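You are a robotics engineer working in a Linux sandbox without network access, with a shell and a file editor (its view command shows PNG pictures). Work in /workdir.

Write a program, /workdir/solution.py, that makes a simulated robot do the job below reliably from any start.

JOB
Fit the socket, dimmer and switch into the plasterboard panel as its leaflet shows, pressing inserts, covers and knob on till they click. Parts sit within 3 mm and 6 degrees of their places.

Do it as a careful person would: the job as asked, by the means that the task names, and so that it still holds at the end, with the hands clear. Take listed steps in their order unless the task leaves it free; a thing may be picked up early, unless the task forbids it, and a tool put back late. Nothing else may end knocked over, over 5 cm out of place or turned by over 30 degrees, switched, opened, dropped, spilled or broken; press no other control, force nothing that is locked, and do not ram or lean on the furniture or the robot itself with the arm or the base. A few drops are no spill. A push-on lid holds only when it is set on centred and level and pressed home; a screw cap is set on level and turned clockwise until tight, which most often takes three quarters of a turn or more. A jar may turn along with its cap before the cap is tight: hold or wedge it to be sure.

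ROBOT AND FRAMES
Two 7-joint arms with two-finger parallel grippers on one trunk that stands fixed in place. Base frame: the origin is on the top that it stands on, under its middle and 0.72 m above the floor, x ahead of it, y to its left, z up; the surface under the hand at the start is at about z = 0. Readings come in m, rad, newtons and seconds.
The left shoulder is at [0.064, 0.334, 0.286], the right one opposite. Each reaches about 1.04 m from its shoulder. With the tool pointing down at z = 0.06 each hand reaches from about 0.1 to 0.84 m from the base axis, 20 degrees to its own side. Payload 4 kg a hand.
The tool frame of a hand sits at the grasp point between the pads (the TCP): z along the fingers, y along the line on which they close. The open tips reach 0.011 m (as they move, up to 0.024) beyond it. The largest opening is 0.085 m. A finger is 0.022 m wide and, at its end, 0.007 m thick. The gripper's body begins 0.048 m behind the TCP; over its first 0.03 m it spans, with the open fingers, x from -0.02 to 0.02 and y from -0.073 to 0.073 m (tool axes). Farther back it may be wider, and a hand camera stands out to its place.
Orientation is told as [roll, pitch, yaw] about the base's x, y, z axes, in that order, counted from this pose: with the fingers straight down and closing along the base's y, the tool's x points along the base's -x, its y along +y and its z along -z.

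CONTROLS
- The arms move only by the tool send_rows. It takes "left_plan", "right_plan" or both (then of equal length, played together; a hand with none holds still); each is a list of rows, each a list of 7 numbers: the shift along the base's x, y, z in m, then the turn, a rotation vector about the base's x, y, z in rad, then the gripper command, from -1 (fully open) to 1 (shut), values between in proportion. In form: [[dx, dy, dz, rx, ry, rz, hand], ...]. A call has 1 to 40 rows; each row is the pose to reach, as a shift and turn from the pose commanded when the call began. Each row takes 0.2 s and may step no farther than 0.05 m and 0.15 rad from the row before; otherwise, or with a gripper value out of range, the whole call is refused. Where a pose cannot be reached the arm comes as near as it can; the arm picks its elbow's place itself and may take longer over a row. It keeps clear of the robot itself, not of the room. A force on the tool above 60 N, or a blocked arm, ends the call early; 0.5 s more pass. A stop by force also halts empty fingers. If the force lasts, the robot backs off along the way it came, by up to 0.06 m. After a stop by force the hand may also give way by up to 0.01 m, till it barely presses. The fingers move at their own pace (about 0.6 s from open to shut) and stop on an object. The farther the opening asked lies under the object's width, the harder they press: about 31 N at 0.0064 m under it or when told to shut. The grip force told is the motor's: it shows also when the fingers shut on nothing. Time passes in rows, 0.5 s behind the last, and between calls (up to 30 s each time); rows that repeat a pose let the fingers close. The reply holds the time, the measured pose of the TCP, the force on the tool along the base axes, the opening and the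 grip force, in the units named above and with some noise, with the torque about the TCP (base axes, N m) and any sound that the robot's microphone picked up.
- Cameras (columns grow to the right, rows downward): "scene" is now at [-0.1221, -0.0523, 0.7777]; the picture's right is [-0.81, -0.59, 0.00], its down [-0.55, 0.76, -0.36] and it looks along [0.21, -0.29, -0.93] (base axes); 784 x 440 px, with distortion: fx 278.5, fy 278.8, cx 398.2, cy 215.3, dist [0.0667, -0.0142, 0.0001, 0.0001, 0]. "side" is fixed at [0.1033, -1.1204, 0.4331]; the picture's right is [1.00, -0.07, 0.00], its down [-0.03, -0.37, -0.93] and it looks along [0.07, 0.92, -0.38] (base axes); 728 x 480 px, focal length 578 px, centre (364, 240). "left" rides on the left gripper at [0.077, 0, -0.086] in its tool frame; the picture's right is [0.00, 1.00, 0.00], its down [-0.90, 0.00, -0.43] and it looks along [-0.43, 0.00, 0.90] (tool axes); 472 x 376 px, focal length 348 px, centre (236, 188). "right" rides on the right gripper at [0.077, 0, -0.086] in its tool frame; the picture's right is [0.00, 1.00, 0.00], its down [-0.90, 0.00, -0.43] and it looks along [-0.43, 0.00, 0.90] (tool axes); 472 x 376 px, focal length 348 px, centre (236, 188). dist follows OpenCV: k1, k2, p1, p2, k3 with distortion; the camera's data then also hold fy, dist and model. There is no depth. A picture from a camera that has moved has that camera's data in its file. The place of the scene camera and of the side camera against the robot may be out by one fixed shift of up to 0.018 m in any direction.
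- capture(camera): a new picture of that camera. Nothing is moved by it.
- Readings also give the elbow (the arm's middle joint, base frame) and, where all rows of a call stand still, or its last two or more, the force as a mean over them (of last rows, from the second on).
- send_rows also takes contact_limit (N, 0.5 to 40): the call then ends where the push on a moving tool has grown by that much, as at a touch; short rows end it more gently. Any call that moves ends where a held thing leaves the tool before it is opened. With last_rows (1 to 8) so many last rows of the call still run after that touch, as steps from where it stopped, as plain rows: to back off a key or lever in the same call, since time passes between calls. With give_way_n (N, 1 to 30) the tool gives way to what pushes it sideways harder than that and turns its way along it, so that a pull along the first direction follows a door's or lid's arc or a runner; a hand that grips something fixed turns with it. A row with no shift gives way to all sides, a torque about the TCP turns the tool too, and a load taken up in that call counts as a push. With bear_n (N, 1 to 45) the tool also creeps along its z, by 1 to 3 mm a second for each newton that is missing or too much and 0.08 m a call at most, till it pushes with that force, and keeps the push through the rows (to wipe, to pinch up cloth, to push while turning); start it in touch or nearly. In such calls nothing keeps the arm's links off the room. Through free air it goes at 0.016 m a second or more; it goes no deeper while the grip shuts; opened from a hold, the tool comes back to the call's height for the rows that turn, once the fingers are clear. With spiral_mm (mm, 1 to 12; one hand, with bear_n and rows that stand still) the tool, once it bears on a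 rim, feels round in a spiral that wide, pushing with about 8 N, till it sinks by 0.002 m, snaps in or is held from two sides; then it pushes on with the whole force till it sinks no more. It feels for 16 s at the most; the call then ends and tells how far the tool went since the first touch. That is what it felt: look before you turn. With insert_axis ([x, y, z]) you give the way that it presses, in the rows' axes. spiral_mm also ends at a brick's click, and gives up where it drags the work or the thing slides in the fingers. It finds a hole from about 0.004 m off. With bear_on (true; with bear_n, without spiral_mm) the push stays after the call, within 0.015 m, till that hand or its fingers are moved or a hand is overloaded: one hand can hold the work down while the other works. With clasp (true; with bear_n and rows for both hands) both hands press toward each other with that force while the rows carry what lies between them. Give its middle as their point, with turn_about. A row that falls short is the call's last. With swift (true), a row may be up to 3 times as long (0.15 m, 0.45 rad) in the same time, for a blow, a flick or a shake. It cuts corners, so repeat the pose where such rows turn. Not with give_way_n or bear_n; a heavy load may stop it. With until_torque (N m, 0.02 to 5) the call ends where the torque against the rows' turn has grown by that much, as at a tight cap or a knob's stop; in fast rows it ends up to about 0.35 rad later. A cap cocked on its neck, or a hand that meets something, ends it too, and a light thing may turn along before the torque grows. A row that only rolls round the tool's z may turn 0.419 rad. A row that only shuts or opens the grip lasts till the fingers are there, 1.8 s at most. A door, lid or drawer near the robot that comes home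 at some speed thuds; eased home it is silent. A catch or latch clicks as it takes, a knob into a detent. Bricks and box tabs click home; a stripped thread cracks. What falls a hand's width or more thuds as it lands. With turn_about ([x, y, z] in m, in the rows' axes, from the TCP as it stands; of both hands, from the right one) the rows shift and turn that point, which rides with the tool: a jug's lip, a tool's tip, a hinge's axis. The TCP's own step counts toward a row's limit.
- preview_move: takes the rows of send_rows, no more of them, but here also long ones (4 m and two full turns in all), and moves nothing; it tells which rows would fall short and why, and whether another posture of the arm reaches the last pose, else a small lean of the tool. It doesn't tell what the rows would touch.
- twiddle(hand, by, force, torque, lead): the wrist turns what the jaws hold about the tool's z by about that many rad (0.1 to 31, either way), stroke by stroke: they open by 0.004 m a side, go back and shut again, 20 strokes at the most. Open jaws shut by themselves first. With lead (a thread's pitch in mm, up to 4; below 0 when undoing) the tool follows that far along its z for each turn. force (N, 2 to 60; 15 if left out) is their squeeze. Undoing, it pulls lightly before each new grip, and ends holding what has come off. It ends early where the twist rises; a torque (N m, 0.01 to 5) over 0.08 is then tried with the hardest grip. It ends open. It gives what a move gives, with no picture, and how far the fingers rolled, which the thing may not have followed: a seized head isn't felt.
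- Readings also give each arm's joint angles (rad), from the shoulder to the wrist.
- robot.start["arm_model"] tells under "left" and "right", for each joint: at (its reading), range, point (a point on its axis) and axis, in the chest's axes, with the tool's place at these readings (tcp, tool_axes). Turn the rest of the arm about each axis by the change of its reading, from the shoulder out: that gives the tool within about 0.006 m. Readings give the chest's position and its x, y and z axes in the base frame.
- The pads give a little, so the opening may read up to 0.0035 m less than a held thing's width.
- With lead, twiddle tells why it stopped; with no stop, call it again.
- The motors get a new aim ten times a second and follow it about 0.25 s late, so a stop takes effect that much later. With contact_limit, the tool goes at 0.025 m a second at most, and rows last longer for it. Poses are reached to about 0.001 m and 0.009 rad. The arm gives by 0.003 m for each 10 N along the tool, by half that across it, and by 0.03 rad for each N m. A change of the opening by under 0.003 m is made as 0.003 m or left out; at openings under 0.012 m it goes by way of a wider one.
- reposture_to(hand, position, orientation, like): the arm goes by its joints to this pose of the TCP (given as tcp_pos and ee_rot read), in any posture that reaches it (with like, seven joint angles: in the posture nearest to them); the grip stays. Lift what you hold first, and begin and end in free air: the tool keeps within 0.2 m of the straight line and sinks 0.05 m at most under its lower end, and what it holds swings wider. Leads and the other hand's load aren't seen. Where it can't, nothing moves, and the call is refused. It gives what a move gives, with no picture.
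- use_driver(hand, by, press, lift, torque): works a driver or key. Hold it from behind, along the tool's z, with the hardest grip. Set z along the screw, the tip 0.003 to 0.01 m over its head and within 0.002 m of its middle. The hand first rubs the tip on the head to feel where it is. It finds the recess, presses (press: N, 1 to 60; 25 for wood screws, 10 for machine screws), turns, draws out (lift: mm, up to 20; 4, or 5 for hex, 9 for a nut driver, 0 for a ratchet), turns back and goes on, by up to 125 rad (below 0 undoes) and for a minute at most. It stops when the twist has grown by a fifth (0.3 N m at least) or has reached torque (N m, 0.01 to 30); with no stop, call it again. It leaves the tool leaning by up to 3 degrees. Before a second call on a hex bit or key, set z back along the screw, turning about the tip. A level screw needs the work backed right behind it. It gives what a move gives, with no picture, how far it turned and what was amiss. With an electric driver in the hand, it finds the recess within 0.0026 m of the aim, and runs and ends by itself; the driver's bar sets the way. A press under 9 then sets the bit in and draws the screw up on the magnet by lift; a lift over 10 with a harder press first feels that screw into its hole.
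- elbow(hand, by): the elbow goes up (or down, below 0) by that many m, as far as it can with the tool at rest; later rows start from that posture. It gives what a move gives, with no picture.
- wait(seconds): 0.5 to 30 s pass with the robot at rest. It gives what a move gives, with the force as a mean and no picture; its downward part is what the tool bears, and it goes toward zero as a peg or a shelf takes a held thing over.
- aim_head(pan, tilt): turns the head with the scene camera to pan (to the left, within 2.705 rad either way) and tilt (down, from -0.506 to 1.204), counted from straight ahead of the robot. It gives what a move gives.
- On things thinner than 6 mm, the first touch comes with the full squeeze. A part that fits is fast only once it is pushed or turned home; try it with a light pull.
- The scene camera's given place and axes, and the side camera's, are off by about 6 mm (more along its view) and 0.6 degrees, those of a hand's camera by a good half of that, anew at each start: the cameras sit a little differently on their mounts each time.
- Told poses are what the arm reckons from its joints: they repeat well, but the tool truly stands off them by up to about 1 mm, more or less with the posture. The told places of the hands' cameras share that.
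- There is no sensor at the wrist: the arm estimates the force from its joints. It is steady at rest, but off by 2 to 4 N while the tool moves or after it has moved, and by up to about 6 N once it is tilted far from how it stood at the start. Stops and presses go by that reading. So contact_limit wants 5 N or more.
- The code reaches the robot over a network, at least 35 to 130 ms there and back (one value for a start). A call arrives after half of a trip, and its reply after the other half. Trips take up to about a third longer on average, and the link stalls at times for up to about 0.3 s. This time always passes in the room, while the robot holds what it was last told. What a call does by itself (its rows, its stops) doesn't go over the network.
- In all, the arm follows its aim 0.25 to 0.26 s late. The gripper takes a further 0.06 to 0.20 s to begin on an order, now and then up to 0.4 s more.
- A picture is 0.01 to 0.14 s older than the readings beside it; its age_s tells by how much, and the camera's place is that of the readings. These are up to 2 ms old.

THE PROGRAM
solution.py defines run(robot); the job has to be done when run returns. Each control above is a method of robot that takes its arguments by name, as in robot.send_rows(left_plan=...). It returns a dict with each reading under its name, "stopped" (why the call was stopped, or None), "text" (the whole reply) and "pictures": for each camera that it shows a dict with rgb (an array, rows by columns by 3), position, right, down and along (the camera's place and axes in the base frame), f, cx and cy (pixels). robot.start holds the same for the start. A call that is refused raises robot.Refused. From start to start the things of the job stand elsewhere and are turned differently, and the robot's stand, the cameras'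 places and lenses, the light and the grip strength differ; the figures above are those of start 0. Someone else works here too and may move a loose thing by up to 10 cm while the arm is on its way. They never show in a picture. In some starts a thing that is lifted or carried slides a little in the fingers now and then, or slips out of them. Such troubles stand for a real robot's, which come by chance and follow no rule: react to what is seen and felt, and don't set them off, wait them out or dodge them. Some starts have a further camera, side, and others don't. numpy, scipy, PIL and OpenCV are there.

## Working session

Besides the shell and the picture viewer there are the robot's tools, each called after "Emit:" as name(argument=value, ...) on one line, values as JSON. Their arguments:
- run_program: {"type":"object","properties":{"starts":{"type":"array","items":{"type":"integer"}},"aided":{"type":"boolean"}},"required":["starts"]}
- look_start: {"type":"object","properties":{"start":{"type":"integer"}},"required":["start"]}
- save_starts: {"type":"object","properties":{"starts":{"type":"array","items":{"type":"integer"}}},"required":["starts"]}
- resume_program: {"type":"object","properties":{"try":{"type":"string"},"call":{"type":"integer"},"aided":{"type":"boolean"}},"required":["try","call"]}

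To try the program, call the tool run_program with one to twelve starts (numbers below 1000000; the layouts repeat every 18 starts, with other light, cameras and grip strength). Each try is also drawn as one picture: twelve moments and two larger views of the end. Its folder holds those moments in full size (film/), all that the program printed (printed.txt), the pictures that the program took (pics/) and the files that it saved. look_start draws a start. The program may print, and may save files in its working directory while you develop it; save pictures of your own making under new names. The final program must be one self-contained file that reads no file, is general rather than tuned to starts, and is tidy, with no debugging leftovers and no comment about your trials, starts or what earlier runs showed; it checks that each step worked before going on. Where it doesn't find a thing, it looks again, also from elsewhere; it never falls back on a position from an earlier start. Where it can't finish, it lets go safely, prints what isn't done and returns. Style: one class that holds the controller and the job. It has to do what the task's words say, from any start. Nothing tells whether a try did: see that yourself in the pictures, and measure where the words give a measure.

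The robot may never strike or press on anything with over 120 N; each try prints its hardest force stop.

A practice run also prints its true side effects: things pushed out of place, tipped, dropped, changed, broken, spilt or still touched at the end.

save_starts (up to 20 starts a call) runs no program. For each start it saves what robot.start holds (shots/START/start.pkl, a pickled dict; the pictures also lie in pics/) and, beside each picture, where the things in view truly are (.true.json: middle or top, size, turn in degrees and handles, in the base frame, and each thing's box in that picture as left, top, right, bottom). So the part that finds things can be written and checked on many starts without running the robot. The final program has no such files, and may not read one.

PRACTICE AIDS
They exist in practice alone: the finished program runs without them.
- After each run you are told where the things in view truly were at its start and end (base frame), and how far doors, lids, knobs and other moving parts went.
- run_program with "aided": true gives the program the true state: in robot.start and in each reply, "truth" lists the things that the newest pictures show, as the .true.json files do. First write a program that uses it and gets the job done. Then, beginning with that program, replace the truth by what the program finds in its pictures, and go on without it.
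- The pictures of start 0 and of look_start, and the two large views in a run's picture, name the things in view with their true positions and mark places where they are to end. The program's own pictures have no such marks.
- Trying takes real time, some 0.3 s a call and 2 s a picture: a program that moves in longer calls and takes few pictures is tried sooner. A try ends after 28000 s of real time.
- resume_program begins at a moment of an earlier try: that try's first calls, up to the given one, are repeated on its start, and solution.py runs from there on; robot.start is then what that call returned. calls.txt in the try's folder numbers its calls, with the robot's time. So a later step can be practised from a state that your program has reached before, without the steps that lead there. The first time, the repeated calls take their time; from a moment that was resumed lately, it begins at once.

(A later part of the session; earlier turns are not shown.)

```bash
cd /workdir && ls && ls dev src && wc -l src/*.py dev/tail.py && cat /tmp/snip.py && cat dev/mkresume.py && sed -n 1,60p runs/021_start9/calls.txt | cut -c1-150
```

```text
dev
pics
runs
shots
solution.py
src
start0
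tab.py
tab2.py
dev:
ba.py
ba2.py
base.py
brief.sh
build.sh
col.py
col2.py
collect.py
data.py
exp.py
inject.py
last.sh
mkresume.py
mont.py
off.py
pic.py
pics.py
replan.py
sub.py
t1.py
t2.py
t3.py
t4.py
t5.py
t6.py
tail.py
vis.py

src:
a_head.py
b_shapes.py
c_vision.py
d_job.py
  215 src/a_head.py
  148 src/b_shapes.py
  224 src/c_vision.py
  627 src/d_job.py
   55 dev/tail.py
 1269 total
def turn_to(s, part, gs, tilts):
    form, maps = part.form, s.maps(part); P = []
    spots = [spot @ shifted(yaw=t) for spot in s.free_spots(part)[:12] for t in ROUND[::2]]
    for hold in holds(gs, STEEP_LEANS):
        tool, gap = part.pose @ hold.grasp, hold.grip.width + 0.018
        taking = s.effort(tool, maps, gap) + hold.lean ** 2 + tool[2, 0] ** 2
        if taking == np.inf or abs(tool[2, 1]) > 0.1: continue
        for tilt in tilts:
            rest = resting(form, nudge([0, 0, 0, *tilt * hold.grasp[:3, 1]]))
            for spot in spots:
                P.append(SimpleNamespace(cost=taking + s.effort(spot @ rest @ hold.grasp, maps, gap), part=part, hold=hold, goal=spot @ rest, final=False))
    for p in sorted(P, key=lambda p: p.cost)[:60]:
        if p.cost < 4 and s.feasible([part.pose @ p.hold.grasp, p.goal @ p.hold.grasp]): break
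    else: raise RuntimeError("no plan %.1f" % min(p.cost for p in P))
    L("turn", _name(form), "%.2f %.2f" % (p.cost, p.hold.lean))
    tool = part.pose @ p.hold.grasp
    s.gap = min(p.hold.grip.width + 0.018, FULL_OPENING)
    s.travel(backed(tool, HOVER)); s.line_up(tool, np.eye(4)); s.forget(part); s.close_on(part, p.hold); s.rise(0.03)
    s.skyline[cv2.dilate(relief([part]), disc(0.012)) > 0] = 0
    s.put_down(p.goal)
    return s.loose[-1]
def shots(s, part, rec):
    for lean, twist in ((0.3, 0), (0.6, 1.8), (0.0, -1.8)):
        v = s.look_at(carried(part.pose, np.array([0, 0, part.form.height / 2])), 0.2, lean, twist)
        if v: rec.append((_name(part.form), part.pose, _n[1]))
def run(robot):
    s = resumed(robot, 0); rec = []
    for kind in ("wall box", "socket insert", "switch insert", "dimmer insert", "socket cover", "dimmer cover", "switch rocker", "knob"):
        form = SHAPES[kind]
        try:
            part = max((p for p in s.loose if p.form is form), key=lambda p: p.pose[0, 3])
            part = turn_to(s, part, form.grips, (-form.lying, form.lying)); shots(s, part, rec)
            part = turn_to(s, part, form.backs, (np.pi,)); shots(s, part, rec)
        except RuntimeError as e:
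            print(kind, e); s.recover()
    pickle.dump(rec, open("rec.pkl", "wb"))
import sys,pickle,base64
run,snippet=sys.argv[1],open(sys.argv[2]).read()
src=''.join(open(f'/workdir/src/{n}.py').read() for n in('a_head','b_shapes','c_vision','d_job'))+open('/workdir/dev/tail.py').read()
st=pickle.load(open(f'/workdir/runs/{run}/state.pkl','rb'))
import zlib
blob=base64.b64encode(zlib.compress(pickle.dumps(st))).decode()
src+=f'''
import base64, zlib
def resumed(robot, n):
    st = pickle.loads(zlib.decompress(base64.b64decode("{blob}")))
    s = Fitter.__new__(Fitter)
    s.robot, s.readings = robot, dict(robot.start)
    s.held = s.last_seen = None; s.gap = FULL_OPENING; s.sounds = ""; s.failed_grasps = []; s._top = 0
    s.__dict__.update(st); s.skyline = st["skyline"].astype(np.float32)
    s.loose = [thing(SHAPES[k], p, merit=2, view=None) for k, p in st["loose"] if k in dict(STEPS[n:])]
    s.fitted = [thing(SHAPES[k], s.panel @ shifted(GANGS[g], 0, SHAPES[k].home)) for k, g in STEPS[:n]]
    s.use(s.hand)
    return s
'''+snippet
open('/workdir/solution.py','w').write(src)
1 8.6 s send_rows
2 14.8 s send_rows
3 14.9 s capture
4 15.7 s preview_move
5 19.1 s send_rows
6 19.2 s capture
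7 19.5 s preview_move
8 22.1 s send_rows
9 22.2 s capture
10 22.4 s preview_move
11 25.0 s send_rows
12 25.1 s capture
13 25.4 s preview_move
14 30.4 s send_rows
15 30.5 s capture
16 30.8 s preview_move
17 39.4 s send_rows
18 42.0 s send_rows
19 42.0 s capture
20 42.3 s preview_move
21 47.3 s send_rows
22 47.4 s capture
23 47.8 s preview_move
24 56.4 s send_rows
25 56.4 s capture
26 56.7 s preview_move
27 60.2 s send_rows
28 60.3 s capture
29 60.6 s preview_move
30 66.0 s send_rows
31 66.0 s capture
32 66.3 s preview_move
33 69.8 s send_rows
34 69.8 s capture
35 86.8 s preview_move
36 92.6 s send_rows
37 92.7 s capture
38 93.9 s preview_move
39 97.0 s send_rows
40 98.0 s send_rows
41 99.0 s send_rows
42 100.0 s send_rows
43 100.0 s capture
44 101.7 s send_rows
45 102.7 s send_rows
46 103.6 s send_rows
47 104.6 s send_rows
48 104.7 s capture
49 106.6 s send_rows
50 108.2 s send_rows
51 110.9 s send_rows
52 111.0 s capture
53 112.6 s send_rows
54 117.6 s send_rows
55 118.8 s send_rows
56 120.6 s send_rows
57 122.0 s send_rows
58 122.0 s capture
59 122.4 s preview_move
60 125.4 s send_rows
```

```bash
cd /workdir && cat src/a_head.py src/b_shapes.py
```

```text
"""Fits a socket, a dimmer and a switch into a plasterboard panel.

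The order is the leaflet's: wall boxes, inserts, frame, covers, knob.  Things are
found by their colours and then measured by fitting their edges in the pictures.
Lengths are in metres, and poses are 4 x 4 matrices in the base frame.
"""
import functools
import itertools
from types import SimpleNamespace

import cv2
import numpy as np
from scipy.optimize import least_squares
from scipy.spatial.transform import Rotation

HANDS = ("left", "right")
WOOD, PALE, DARK, GREEN, ORANGE, BLUE, OTHER, BARE = 1, 2, 4, 8, 16, 32, 64, 128
GREY = PALE | DARK
ANY = 127

BOARD_TOP = 0.056
PITCH = 0.071
FULL_OPENING = 0.085
WRIST, FOREARM, UPPER_ARM = 0.3096, 0.314, 0.421
CAMERA = np.array([0.077, 0.0, -0.086])
DOWN = np.diag([-1.0, 1.0, -1.0, 1.0])
LEANS = (0.0, *(side * lean for lean in (0.07, 0.14, 0.21, 0.28, 0.35, 0.48, 0.6) for side in (-1, 1)))
STEEP_LEANS = np.arange(-10, 11) * 0.1
HOVER = 0.065

# How far a part may be off, along and about three axes, when its edges are fitted.
FIRM = (0.0015, 0.0005, 0.001, 0.005, 0.02, 0.01)
SLID = (0.006, 0.001, 0.006, 0.02, 0.15, 0.03)
SPUN = (0.001, 0.0005, 0.001, 0.005, 0.01, 0.05)

CELL = 0.004
MAP_CORNER = np.array([-0.4, -1.1])
MAP_SIZE = (350, 550)
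MAP_LEVELS = (0.0, 0.015, 0.03, 0.05, 0.075, 0.1, 0.13, 0.16, 0.2, 0.24)
TALLEST = 0.28


# Geometry

def wrap(angle, period=2 * np.pi):
    return (angle + period / 2) % period - period / 2


def shifted(x=0.0, y=0.0, z=0.0, yaw=0.0):
    cos, sin = np.cos(yaw), np.sin(yaw)
    return np.array([[cos, -sin, 0, x], [sin, cos, 0, y], [0, 0, 1, z], [0, 0, 0, 1]])


def nudge(step):
    """The pose made of a shift (first three numbers) and a rotation vector."""
    pose = shifted(*step[:3])
    pose[:3, :3] = Rotation.from_rotvec(step[3:]).as_matrix()
    return pose


def offset(start, end):
    """The shift and the turn, along and about the base's axes, from one pose to another."""
    turn = Rotation.from_matrix(end[:3, :3] @ start[:3, :3].T).as_rotvec()
    return np.r_[end[:3, 3] - start[:3, 3], turn]


def moved(pose, step):
    result = nudge(step) @ pose
    result[:3, 3] = pose[:3, 3] + step[:3]
    return result


def within(start, end, distance, angle):
    step = offset(start, end)
    return np.linalg.norm(step[:3]) < distance and np.linalg.norm(step[3:]) < angle


def raised(pose, height):
    return shifted(z=height) @ pose


def tool_pose(point, yaw, lean, roll=0.0):
    """The tool pointing down, but for a lean about the line on which the fingers close."""
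    return shifted(*point, yaw) @ nudge([0, 0, 0, roll, 0, 0]) @ nudge([0, 0, 0, 0, lean, 0]) @ DOWN


def backed(tool, distance):
    return tool @ shifted(z=-distance)


def carried(pose, points):
    return points @ pose[:3, :3].T + pose[:3, 3]


def heading(pose):
    return np.arctan2(-pose[0, 1], pose[1, 1])


def circle(diameter, x=0.0, y=0.0, corners=24):
    angles = np.arange(corners) * 2 * np.pi / corners
    return np.c_[np.cos(angles), np.sin(angles)] * diameter / 2 + (x, y)


def rectangle(length, width=None, x=0.0, y=0.0):
    half = np.array([length, width or length]) / 2
    return np.array([[-1, -1], [1, -1], [1, 1], [-1, 1]]) * half + (x, y)


def rim(outline, z, spacing=0.003):
    """Points along an outline at a height, each followed by its tangent."""
    rows = []
    for start, end in zip(outline, np.roll(outline, -1, axis=0)):
        length = np.linalg.norm(end - start)
        count = max(1, round(length / spacing))
        for share in (np.arange(count) + 0.5) / count:
            rows.append([*(start + share * (end - start)), z, *((end - start) / length), 0])
    return np.array(rows)


def dots(outline, z, spacing=0.012):
    return rim(outline, z, spacing)[:, :3]


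def ring(diameter, z, count=8, x=0.0):
    return np.c_[circle(diameter, x, corners=count), np.full(count, z)]


def corners(solid):
    outline, bottom, top = solid
    return np.array([[*corner, z] for corner in outline for z in (bottom, top)])


def hidden(points, eye, pose, solid):
    """Which of the points a convex prism hides from the eye."""
    outline, bottom, top = solid
    sides = np.roll(outline, -1, axis=0) - outline
    normals = np.c_[sides[:, 1], -sides[:, 0]] / np.linalg.norm(sides, axis=1, keepdims=True)
    limits = np.r_[(normals * outline).sum(axis=1), top, -bottom] - 0.0004
    normals = np.r_[np.c_[normals, np.zeros(len(normals))], [[0, 0, 1], [0, 0, -1]]]
    back = np.linalg.inv(pose)
    start = carried(back, points) @ normals.T - limits
    rate = carried(back, eye) @ normals.T - limits - start
    crossing = -start / np.where(np.abs(rate) < 1e-9, 1e-9, rate)
    enters = np.where(rate < 0, crossing, 0).max(axis=1)
    return enters < np.where(rate < 0, 1, crossing).min(axis=1)


def fingertip(opening):
    """How far the fingertips reach beyond the TCP."""
    return np.sqrt(0.0571 ** 2 - (opening / 2 - 0.0049) ** 2) - 0.0325


def finger_solids(opening):
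    """The pads and knuckles, in the tool frame."""
    tip = fingertip(opening)
    pieces = ((0.022, 0.008, 0.0, 0.019), (0.022, 0.014, 0.019, 0.038),
              (0.038, 0.033, 0.038, 0.07))
    return [(rectangle(wide, thick, y=side * (opening + thick) / 2), tip - far, tip - near)
            for wide, thick, near, far in pieces for side in (-1, 1)]


@functools.lru_cache(None)
def hand_points(opening):
    """Points on the outside of the fingers, the gripper and its camera, in the tool frame."""
    solids = [*finger_solids(opening), (rectangle(0.04, max(opening + 0.062, 0.125)), -0.1, -0.048),
              (rectangle(0.1, 0.09, x=-0.01), -0.16, -0.075), (rectangle(0.04, x=0.08), -0.12, -0.078),
              (rectangle(0.09, x=0.045), -0.17, -0.13)]
    return np.vstack([dots(outline, z, 0.008) for outline, *ends in solids for z in ends])


def wrist_radii(rise):
    """The nearest to the shoulder and the farthest that the wrist goes at ease, at that rise."""
    folded = max(0.258 ** 2 - rise ** 2, 0) ** 0.5
    upright = max(FOREARM ** 2 - (UPPER_ARM - rise) ** 2, 0) ** 0.5 + 0.015
    return max(folded, upright), max(0.71 ** 2 - rise ** 2, 0) ** 0.5


def holds(grips, leans=LEANS):
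    """Each grip at each lean, with its grasp: the tool's pose in the thing's frame."""
    result = []
    for grip, lean in itertools.product(grips, leans):
        tips = tool_pose((0, 0, 0.011 * abs(np.sin(lean))), grip.turn, lean)
        grasp = grip.frame @ backed(tips, fingertip(grip.width))
        result.append(SimpleNamespace(grip=grip, lean=lean, grasp=grasp))
    return result


def resting(form, pose):
    """The pose, raised or lowered till the thing lies on the bench."""
    return raised(pose, -min(carried(pose, corners(solid))[:, 2].min() for solid in form.solids))


def cells(points):
    return np.rint((points[..., :2] - MAP_CORNER) / CELL).astype(int).clip(0, np.array(MAP_SIZE) - 1)


def disc(radius):
    return cv2.getStructuringElement(cv2.MORPH_ELLIPSE, (2 * round(radius / CELL) + 1,) * 2)


def relief(parts):
    """The map of the heights of these parts."""
    prisms = [carried(part.pose, corners(solid)) for part in parts for solid in part.form.solids]
    heights = np.zeros(MAP_SIZE, np.float32)
    for prism in sorted(prisms, key=lambda prism: prism[:, 2].max()):
        outline = cv2.convexHull(np.int32(cells(prism)[:, ::-1]))
        cv2.fillConvexPoly(heights, outline, float(prism[:, 2].max()))
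    return heights


def clearance(heights, points):
    """How far the lowest of the points stays above a map of heights."""
    return (points[:, 2] - heights[tuple(cells(points).T)]).min()


# The things of the job.  Each has its origin in the middle of its underside and its x along
# the panel.
#   solids   convex prisms (outline, bottom, top)
#   edges    what a fit follows
#   spots    (points, colours, least share of them); the first hold however it is turned
#   period   the turn after which its outline is the same, 0 if it is round
#   marks    edges that tell its turn where its outline does not, and the turns to try
#   grips    the ways in which the jaws can hold it
#   backs    grips from its underside
#   lying    its tilt when it lies on its side
#   regrips  grips so high up that it can go all the way home in the jaws
#   repeat   the turn after which it fits its place again, 0 if any turn will do
#   home     its height on the panel; entry, mouth and inside are the heights above that at
#            which it may first touch, at which it has to be in line, and below which it is in
#   floor    the height of what lies under the fingertips there
#   guide    the part that it is lined up with, if not the whole panel
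#   clicks   whether it clicks home
#   spins    whether it can turn in the fingers on its way in
#   play     how far it may end turned

def shape(solids, edges, spots, period, **handling):
    defaults = {"marks": None, "regrips": (), "lying": np.pi / 2, "repeat": period,
                "guide": None, "clicks": True, "spins": False, "play": 0.06}
    return SimpleNamespace(solids=solids, edges=np.vstack(edges), spots=spots, period=period,
                           height=max(top for *_, top in solids), **{**defaults, **handling})


def grips(width, height, turns, places=((0, 0),), seats=True, side=np.eye(4)):
    """Grips by the jaws' gap, the fingertips' place and their turn; not all suit the panel."""
    return [SimpleNamespace(width=width, frame=shifted(*place, height) @ side, turn=turn, seats=seats)
            for place in places for turn in turns]


def thing(form, pose, **more):
    return SimpleNamespace(form=form, pose=pose, **more)


def insert(boss, top, details, spots, period, turns, extra=(), **handling):
    body, plate = rectangle(0.04), rectangle(0.070)
    return shape(
        [(body, 0, 0.02), (circle(0.054), 0.02, 0.028), (plate, 0.028, 0.0289), (boss, 0.0289, top), *extra],
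        [rim(plate, 0.0289), rim(boss, top), rim(boss, 0.0293, 0.006), *details],
        [*spots, (dots(rectangle(0.063), 0.029), GREY, 0.7),
         (dots(rectangle(0.077), 0.029), ANY - GREY, 0.5),
         (dots(rectangle(0.09), 0.015), WOOD, 0.3)],
        period, grips=grips(0.044, 0.0305, turns), backs=grips(0.04, 0.016, SQUARE, side=DOWN), lying=1.08,
        home=0.0297, entry=0.028, mouth=0.028, inside=0.025,
        floor=BOARD_TOP, play=0.019, **handling)


def cover(detail, spots, period, **handling):
    face = rectangle(0.0549)
    return shape(
        [(face, 0, 0.014)], [rim(face, 0.014), rim(face, 0, 0.009), detail],
        [(ring(0.046, 0.014), PALE, 0.8), *spots, (dots(rectangle(0.049), 0.014), PALE, 0.8),
         (dots(rectangle(0.061), 0.014), ANY - PALE, 0.5),
         (dots(rectangle(0.075), 0.007), WOOD, 0.3)],
        period, grips=grips(0.055, 0.006, SQUARE), regrips=grips(0.055, 0.0103, SQUARE),
        backs=grips(0.055, 0.011, SQUARE, side=DOWN),
        home=0.059, mouth=0.009, inside=0.006, floor=0.068, guide="frame", **handling)


SQUARE = np.arange(4) * np.pi / 2
ROUND = np.arange(16) * np.pi / 8
GANGS = (-PITCH, 0.0, PITCH)
BOARD = rectangle(0.300, 0.140)
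LABEL_Y = -0.0562
PIN_HOLES = np.vstack([rim(circle(0.005, x, corners=12), 0.03) for x in (-0.0095, 0.0095)])
KNOCK_OUTS = np.vstack([rim(circle(0.016, *middle, corners=16), 0.004)
                        for middle in rectangle(0.029)])
SWITCH_STRIPE = rim(rectangle(0.0304, 0.0122), 0.0405, 0.002)
ROCKER_STRIPE = rim(rectangle(0.021, 0.0038), 0.0143, 0.0015)

PANEL = shape(
    [(BOARD, 0, BOARD_TOP), (rectangle(0.34, 0.14), 0, 0.012)],
    [rim(BOARD, BOARD_TOP, 0.005), *(rim(circle(0.068, x), BOARD_TOP) for x in GANGS),
     *(rim(rectangle(0.060, 0.0153, x, LABEL_Y), BOARD_TOP, 0.004) for x in GANGS)],
    [(ring(0.12, BOARD_TOP, 16), GREEN, 0.25),
     (np.vstack([ring(0.056, BOARD_TOP, x=x) for x in GANGS]), ANY - GREEN, 0.7),
     (dots(rectangle(0.284, 0.084, y=0.001), BOARD_TOP, 0.03), GREEN, 0.7),
     (dots(rectangle(0.28, 0.01, y=-LABEL_Y), BOARD_TOP, 0.04), GREEN, 0.7),
     (dots(rectangle(0.19, 0.008, y=LABEL_Y), BOARD_TOP, 0.02), ANY - GREEN, 0.4),
     (dots(rectangle(0.32, 0.16), BOARD_TOP, 0.04), ANY - GREEN, 0.7)], 2 * np.pi)

SHAPES = {
    "wall box": shape(
        [(circle(0.0675), 0, 0.046), (circle(0.0705), 0.046, 0.047)],
        [rim(circle(0.0707, corners=48), 0.047), rim(circle(0.0619, corners=48), 0.047),
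         rim(circle(0.068), 0.003, 0.009)],
        [(ring(0.05, 0.047, 12), ORANGE, 0.45), (ring(0.03, 0.047), ORANGE | OTHER, 0.7),
         (ring(0.065, 0.047, 16), ORANGE | OTHER, 0.7), (ring(0.061, 0.003, 16), ORANGE | OTHER, 0.7),
         (ring(0.082, 0.047, 16), ANY - ORANGE - OTHER, 0.35), (ring(0.1, 0.024, 16), WOOD, 0.3)],
        0, marks=(KNOCK_OUTS, np.arange(30) * np.pi / 60), grips=grips(0.067, 0.035, ROUND),
        backs=grips(0.067, 0.022, ROUND, side=DOWN),
        repeat=np.pi / 2, home=0.0103, entry=0.046, mouth=0.046, inside=0.043, floor=BOARD_TOP, clicks=False),
    "socket insert": insert(
        circle(0.0443, corners=32), 0.0401, [rim(circle(0.0382, corners=32), 0.0401)],
        [(np.vstack([ring(0.041, 0.04), ring(0.008, 0.04)]), GREY, 0.75)],
        np.pi, ROUND, marks=(PIN_HOLES, SQUARE[:2]), spins=True),
    "dimmer insert": insert(
        rectangle(0.0441), 0.0383, [], [(ring(0.032, 0.038), BLUE, 0.7)],
        np.pi / 2, SQUARE, [(circle(0.006, corners=8), 0.038, 0.055)]),
    "switch insert": insert(
        rectangle(0.0441), 0.0384, [SWITCH_STRIPE],
        [(ring(0.005, 0.04, 4), ORANGE, 0.7), (dots(rectangle(0.024, 0.005), 0.04), ORANGE, 0.7),
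         (dots(rectangle(0.036, 0.026), 0.04), GREY, 0.7)],
        np.pi, SQUARE, marks=(SWITCH_STRIPE, SQUARE[:2])),
    "frame": shape(
        [*((rectangle(0.223, 0.0122, y=y), 0, 0.012) for y in (-0.0344, 0.0344)),
         *((rectangle(0.0122, 0.081, x=x), 0, 0.012) for x in (-0.1054, 0.1054)),
         *((rectangle(0.0144, 0.081, x=x), 0, 0.012) for x in (-PITCH / 2, PITCH / 2))],
        [rim(rectangle(0.223, 0.081), 0.0119, 0.004),
         *(rim(rectangle(0.0566, x=x), 0.0119, 0.004) for x in GANGS)],
        [(ring(0.075, 0.012, 12), PALE, 0.5),
         (np.vstack([ring(0.04, 0.012, x=x) for x in GANGS]), ANY - PALE, 0.6),
         *((dots(rectangle(0.069, x=x), 0.012, 0.015), PALE, 0.72) for x in GANGS),
         (dots(rectangle(0.232, 0.09), 0.012, 0.03), ANY - PALE, 0.6)],
        np.pi, grips=[*grips(0.081, 0.003, SQUARE[::2], [(x, 0) for x in (0, -0.02, 0.02, -0.036, 0.036)]),
                      *grips(0.0122, 0.003, SQUARE[::2], [(0, -0.0344), (0, 0.0344)], seats=False)],
        backs=(),
        home=BOARD_TOP, entry=0.03, mouth=0.0027, inside=0.0007, floor=BOARD_TOP, clicks=False),
    "socket cover": cover(
        rim(circle(0.0384, corners=32), 0.0139), [(ring(0.026, 0.014), ANY - PALE, 0.7)],
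        np.pi / 2, entry=0.012),
    "dimmer cover": cover(
        rim(circle(0.0088, corners=16), 0.014),
        [(ring(0.017, 0.014, 12), PALE, 0.9), (ring(0.003, 0.014, 4), ANY - PALE - ORANGE, 0.5)],
        np.pi / 2, entry=0.026),
    "switch rocker": cover(
        ROCKER_STRIPE,
        [(dots(rectangle(0.02, 0.014), 0.014, 0.02)[::2], PALE, 0.9),
         (dots(rectangle(0.018, 0.0005), 0.014, 0.005), ORANGE | WOOD | OTHER, 0.6)],
        np.pi, marks=(ROCKER_STRIPE, SQUARE[:2]), entry=0.012),
    "knob": shape(
        [(circle(0.035), 0, 0.015), (circle(0.0333), 0.015, 0.0158)],
        [rim(circle(0.0336, corners=48), 0.0158), rim(circle(0.0351), 0)],
        [(np.vstack([ring(0.012, 0.016), ring(0.028, 0.016)]), GREY, 0.85),
         (ring(0.04, 0.016, 16), ANY - PALE, 0.7), (ring(0.056, 0.008, 16), WOOD, 0.5)],
        0, grips=grips(0.035, 0.005, ROUND), backs=grips(0.035, 0.012, ROUND, side=DOWN),
        home=0.0737, entry=0.011,
        mouth=0.011, inside=0.008, floor=0.073),
}

STEPS = (("wall box", 0), ("wall box", 1), ("wall box", 2),
         ("socket insert", 0), ("dimmer insert", 1), ("switch insert", 2), ("frame", 1),
         ("socket cover", 0), ("dimmer cover", 1), ("switch rocker", 2), ("knob", 1))
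```

```bash
cd /workdir && cat src/c_vision.py
```

```text
# Pictures

def project(view, points, pose=None):
    pose = view.pose if pose is None else pose
    local = (points - pose[:3, 3]) @ pose[:3, :3]
    return local[..., :2] / np.maximum(local[..., 2:], 1e-3) * view.focal + view.centre


def colours_at(view, points):
    """The colour class of each point's pixel: 0 outside the picture or behind the fingers."""
    pixels = np.rint(project(view, points)).astype(int)
    rows, columns = view.colours.shape
    return view.colours[pixels[..., 1].clip(0, rows - 1), pixels[..., 0].clip(0, columns - 1)]


def chroma(rgb):
    """Log ratios red to green and green to blue, and the log of the brightness."""
    logs = np.log(cv2.GaussianBlur(rgb.astype(np.float32), (0, 0), 0.7) + 4)
    return np.dstack([logs[..., 0] - logs[..., 1], logs[..., 1] - logs[..., 2], logs.mean(axis=2)])


def bench_tint(tints):
    """The bench's own chroma in a picture, by which the camera's colour cast is removed."""
    samples = tints.reshape(-1, 3)[::7]
    tint = np.array([0.16, 0.29, 5.0])
    for radius in (0.12, 0.08, 0.05, 0.05):
        near = np.linalg.norm(samples[:, :2] - tint[:2], axis=1) < radius
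        if near.mean() < 0.03:
            break
        tint = np.median(samples[near], axis=0)
    return tint


def classify(tints):
    """Colour classes from chroma that is counted from the bench's.

    Wood is also BARE where it is surely the bench: well lit, smooth and part of a wide patch.
    """
    red, yellow, light = np.moveaxis(tints, 2, 0)
    pallor = -(0.15 * red + 0.25 * yellow) / 0.085
    green = 0.6 * yellow - red
    classes = np.select(
        [(red > 0.2) & (light > -2.3), pallor > 1.6, (pallor > 0.5) & (green > 0.042),
         (pallor > 0.52) & (light > -0.55), pallor > 0.52, (pallor > -0.9) & (abs(green) < 0.08)],
        [ORANGE, BLUE, GREEN, PALE, DARK, WOOD], OTHER)
    rough = cv2.morphologyEx(cv2.GaussianBlur(light, (0, 0), 1), cv2.MORPH_GRADIENT, np.ones((5, 5)))
    plain = (-0.6 < pallor) & (pallor < 0.25) & (abs(green) < 0.05) & (light > -0.55) & (rough < 0.16)
    plain = cv2.erode(cv2.medianBlur(plain.astype(np.uint8), 5), np.ones((3, 3)))
    _, patches, stats, _ = cv2.connectedComponentsWithStats(plain)
    return (classes + BARE * (plain & (stats[patches, cv2.CC_STAT_AREA] > 1500))).astype(np.uint8)


def view_of(picture):
    """A picture without distortion, with its colour classes and its camera's told pose."""
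    focal = np.array([picture["f"], picture.get("fy", picture["f"])])
    centre = np.array([picture["cx"], picture["cy"]]) - 0.5
    rgb = picture["rgb"]
    if "dist" in picture:
        lens = np.array([[focal[0], 0, centre[0]], [0, focal[1], centre[1]], [0, 0, 1]])
        rgb = cv2.undistort(rgb, lens, np.array(picture["dist"], float))
    told = np.eye(4)
    told[:3] = np.array([picture[key] for key in ("right", "down", "along", "position")]).T
    tints = chroma(rgb)
    colours = np.pad(classify(tints - bench_tint(tints))[2:-2, 2:-2], 2)
    opponents = np.float32([[1 / 3, 0.8, -0.6], [1 / 3, 0, 1.2], [1 / 3, -0.8, -0.6]])
    image = cv2.GaussianBlur(rgb.astype(np.float32), (0, 0), 0.6) @ opponents
    return SimpleNamespace(told=told, pose=told, focal=focal, centre=centre, colours=colours,
                           image=image)


def carve(skyline, view):
    """Lowers a map of heights to where the camera sees past it onto the bare bench."""
    for height in MAP_LEVELS:
        rows, columns = np.nonzero(skyline > height)
        points = np.c_[np.c_[rows, columns] * CELL + MAP_CORNER, np.full(len(rows), height)]
        free = colours_at(view, points) & BARE > 0
        skyline[rows[free], columns[free]] = height


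def spot_shares(view, spots, places, yaws):
    """For each place and yaw, the share of the spots in sight that has the right colour."""
    points, wanted, _ = spots
    turned = (points[:, 0] + 1j * points[:, 1]) * np.exp(1j * yaws)[:, None]
    heights = np.broadcast_to(points[:, 2], turned.shape)
    found = colours_at(view, places[:, None] + np.stack([turned.real, turned.imag, heights], -1))
    in_sight = np.maximum((found > 0).sum(axis=1), 0.7 * len(points))
    return (found & wanted > 0).sum(axis=1) / in_sight


def sightings(view, form, level=0.0, most=5):
    """Rough poses, the best first, at which a thing standing at that level shows its colours."""
    eye = view.pose[:3, 3]
    size = np.ptp(form.edges[:, 1])
    stride = max(2, round(size / 30 * view.focal[0] / eye[2]))
    rows, columns = np.nonzero(view.colours[::stride, ::stride])
    rays = np.c_[(np.c_[columns, rows] * stride - view.centre) / view.focal, np.ones(len(rows))]
    rays = rays @ view.pose[:3, :3].T
    rays = rays[rays[:, 2] < -0.6 * np.linalg.norm(rays, axis=1)]
    places = eye + rays * ((level + form.height - eye[2]) / rays[:, 2:])
    places[:, 2] = level
    yaws, scores = np.zeros(len(places)), np.zeros(len(places))
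    for number, spots in enumerate(form.spots):
        if number == 1 and form.period:
            turns = np.arange(0, form.period - 0.01, np.pi / 30)
            yaws = np.tile(turns, len(places))
            places, scores = places.repeat(len(turns), axis=0), scores.repeat(len(turns))
        batches = np.array_split(np.arange(len(places)), len(places) // 20000 + 1)
        shares = np.concatenate([spot_shares(view, spots, places[i], yaws[i]) for i in batches])
        good = shares >= spots[2]
        places, yaws, scores = places[good], yaws[good], (scores + shares)[good]
    poses = []
    while len(places) and len(poses) < most:
        best = scores.argmax()
        apart = np.linalg.norm(places - places[best], axis=1)
        turn = wrap(yaws - yaws[best], form.period or 1)
        alike = (apart < size / 4) & (abs(turn) < 0.4) & (scores > scores[best] - 0.05)
        poses.append(shifted(*places[alike].mean(axis=0), yaws[best] + turn[alike].mean()))
        places, yaws, scores = (values[apart > size / 2] for values in (places, yaws, scores))
    return poses


def edge_profiles(view, points, tangents, reach):
    """Pixels, normals, and the contrast across the edge at quarter pixels along each normal."""
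    pixels = project(view, points)
    along = project(view, points + 1e-4 * tangents) - pixels
    along /= np.linalg.norm(along, axis=1, keepdims=True) + 1e-12
    normals = along[:, ::-1] * (1, -1)
    steps = np.arange(-4 * reach - 3, 4 * reach + 4) / 4
    lines = pixels[:, None] + steps[:, None] * normals[:, None]
    values = sum(cv2.remap(view.image, (lines + side * along[:, None]).astype(np.float32), None,
                           cv2.INTER_CUBIC, borderMode=cv2.BORDER_REPLICATE) for side in (-1, 0, 1))
    return pixels, normals, np.linalg.norm(values[:, 6:] - values[:, :-6], axis=2) / 3


def fit_edges(view, form, pose, spread, axes=None, screens=()):
    """Moves a pose, within about the spread along and about the axes, onto the picture's edges.

    screens are things that may hide edges.  Returns the pose, the share of the edges in
    sight that were found, and those edges with their pixels; None if too few are in sight.
    """
    axes = pose if axes is None else axes
    local = np.linalg.inv(axes) @ pose
    spread = np.array(spread)
    random = np.random.default_rng(0)
    step = np.zeros(6)

    def pose_at(units):
        return axes @ nudge(units * spread) @ local

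    for stage in range(4):
        pose = pose_at(step)
        points = carried(pose, form.edges[:, :3])
        shown = colours_at(view, points) > 0
        for screen in [thing(form, pose), *screens]:
            for solid in screen.form.solids:
                shown &= ~hidden(points, view.pose[:3, 3], screen.pose, solid)
        if shown.sum() < 20:
            return None
        edges, points = form.edges[shown], points[shown]
        pixels = project(view, points)
        motion = np.stack([project(view, carried(pose_at(step + 0.01 * unit), edges[:, :3]))
                           - pixels for unit in np.eye(6)], axis=2) / 0.01
        reach = 2 if stage else int(min(2.5 * np.linalg.norm(motion, axis=(1, 2)).max(), 60)) + 2
        _, normals, contrast = edge_profiles(view, points, edges[:, 3:] @ pose[:3, :3].T, reach)
        slopes = np.einsum("ni,nij->nj", normals, motion)
        index = np.arange(len(points))
        if stage == 0:
            for width in (1.0, 0.5, 0.25, 0.12, 0.06):
                blur = max(width * reach / 5, 0.5)
                merit = cv2.GaussianBlur(contrast / (contrast + 12), (0, 1), blur)
                tries = np.vstack([step, step + width * random.normal(size=(1200, 6))])
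                cells = np.rint(4 * (tries @ slopes.T + reach)).astype(int).clip(0, 8 * reach)
                step = tries[np.argmax(merit[index, cells].mean(1) - 0.004 * (tries ** 2).sum(1))]
            continue
        before, middle, after = contrast[:, :-2], contrast[:, 1:-1], contrast[:, 2:]
        offsets = np.arange(1 - 4 * reach, 4 * reach) / 4
        peaks = np.where((middle > before) & (middle >= after), np.minimum(middle, 30), 0)
        best = (peaks * np.exp(-(offsets / 1.5) ** 2)).argmax(axis=1)
        before, middle, after = (values[index, best] for values in (before, middle, after))
        misses = offsets[best] + (before - after) / np.minimum(before - 2 * middle + after, -1e-6) / 8
        trust = np.clip((peaks[index, best] - 4) / 12, 0, 1)
        change = np.zeros(6)
        for _ in range(5):
            weights = trust / (1 + ((misses - slopes @ change) / 0.4) ** 2)
            weighted = slopes.T * weights
            change = np.linalg.solve(weighted @ slopes + np.eye(6), weighted @ misses - step)
        step = step + change
    found = (trust > 0.1) & (abs(misses - slopes @ change) < 0.9)
    return SimpleNamespace(pose=pose_at(step), support=found.mean(), points=edges[found, :3],
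                           pixels=(pixels + misses[:, None] * normals)[found],
                           normals=normals[found])


def turned_by_marks(view, form, pose):
    """The pose turned so that the thing's marks lie on edges in the picture."""
    if form.marks is None:
        return pose
    marks, turns = form.marks

    def merit(turned):
        contrast = edge_profiles(view, carried(turned, marks[:, :3]),
                                 marks[:, 3:] @ turned[:3, :3].T, 1)[2].max(axis=1)
        return np.mean(contrast / (contrast + 10))

    return max((pose @ shifted(yaw=turn) for turn in turns), key=merit)


def detections(view, form, level=0.0):
    """Fits of all things of one shape that stand upright at that level."""
    fits = []
    for pose in sightings(view, form, level):
        spread = (0.002, 0.002, 0.0003, 0.002, 0.002, 0.06 if form.period else 1e-4)
        fit = fit_edges(view, form, pose, spread)
        if fit is None or fit.support < 0.72:
            continue
        fit.pose = turned_by_marks(view, form, fit.pose)
        place, yaw = fit.pose[None, :3, 3], np.array([heading(fit.pose)])
        shares = [spot_shares(view, spots, place, yaw)[0] for spots in form.spots]
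        if all(share >= spots[2] for share, spots in zip(shares, form.spots)):
            fit.merit = fit.support + np.mean(shares)
            fits.append(fit)
    return fits
```

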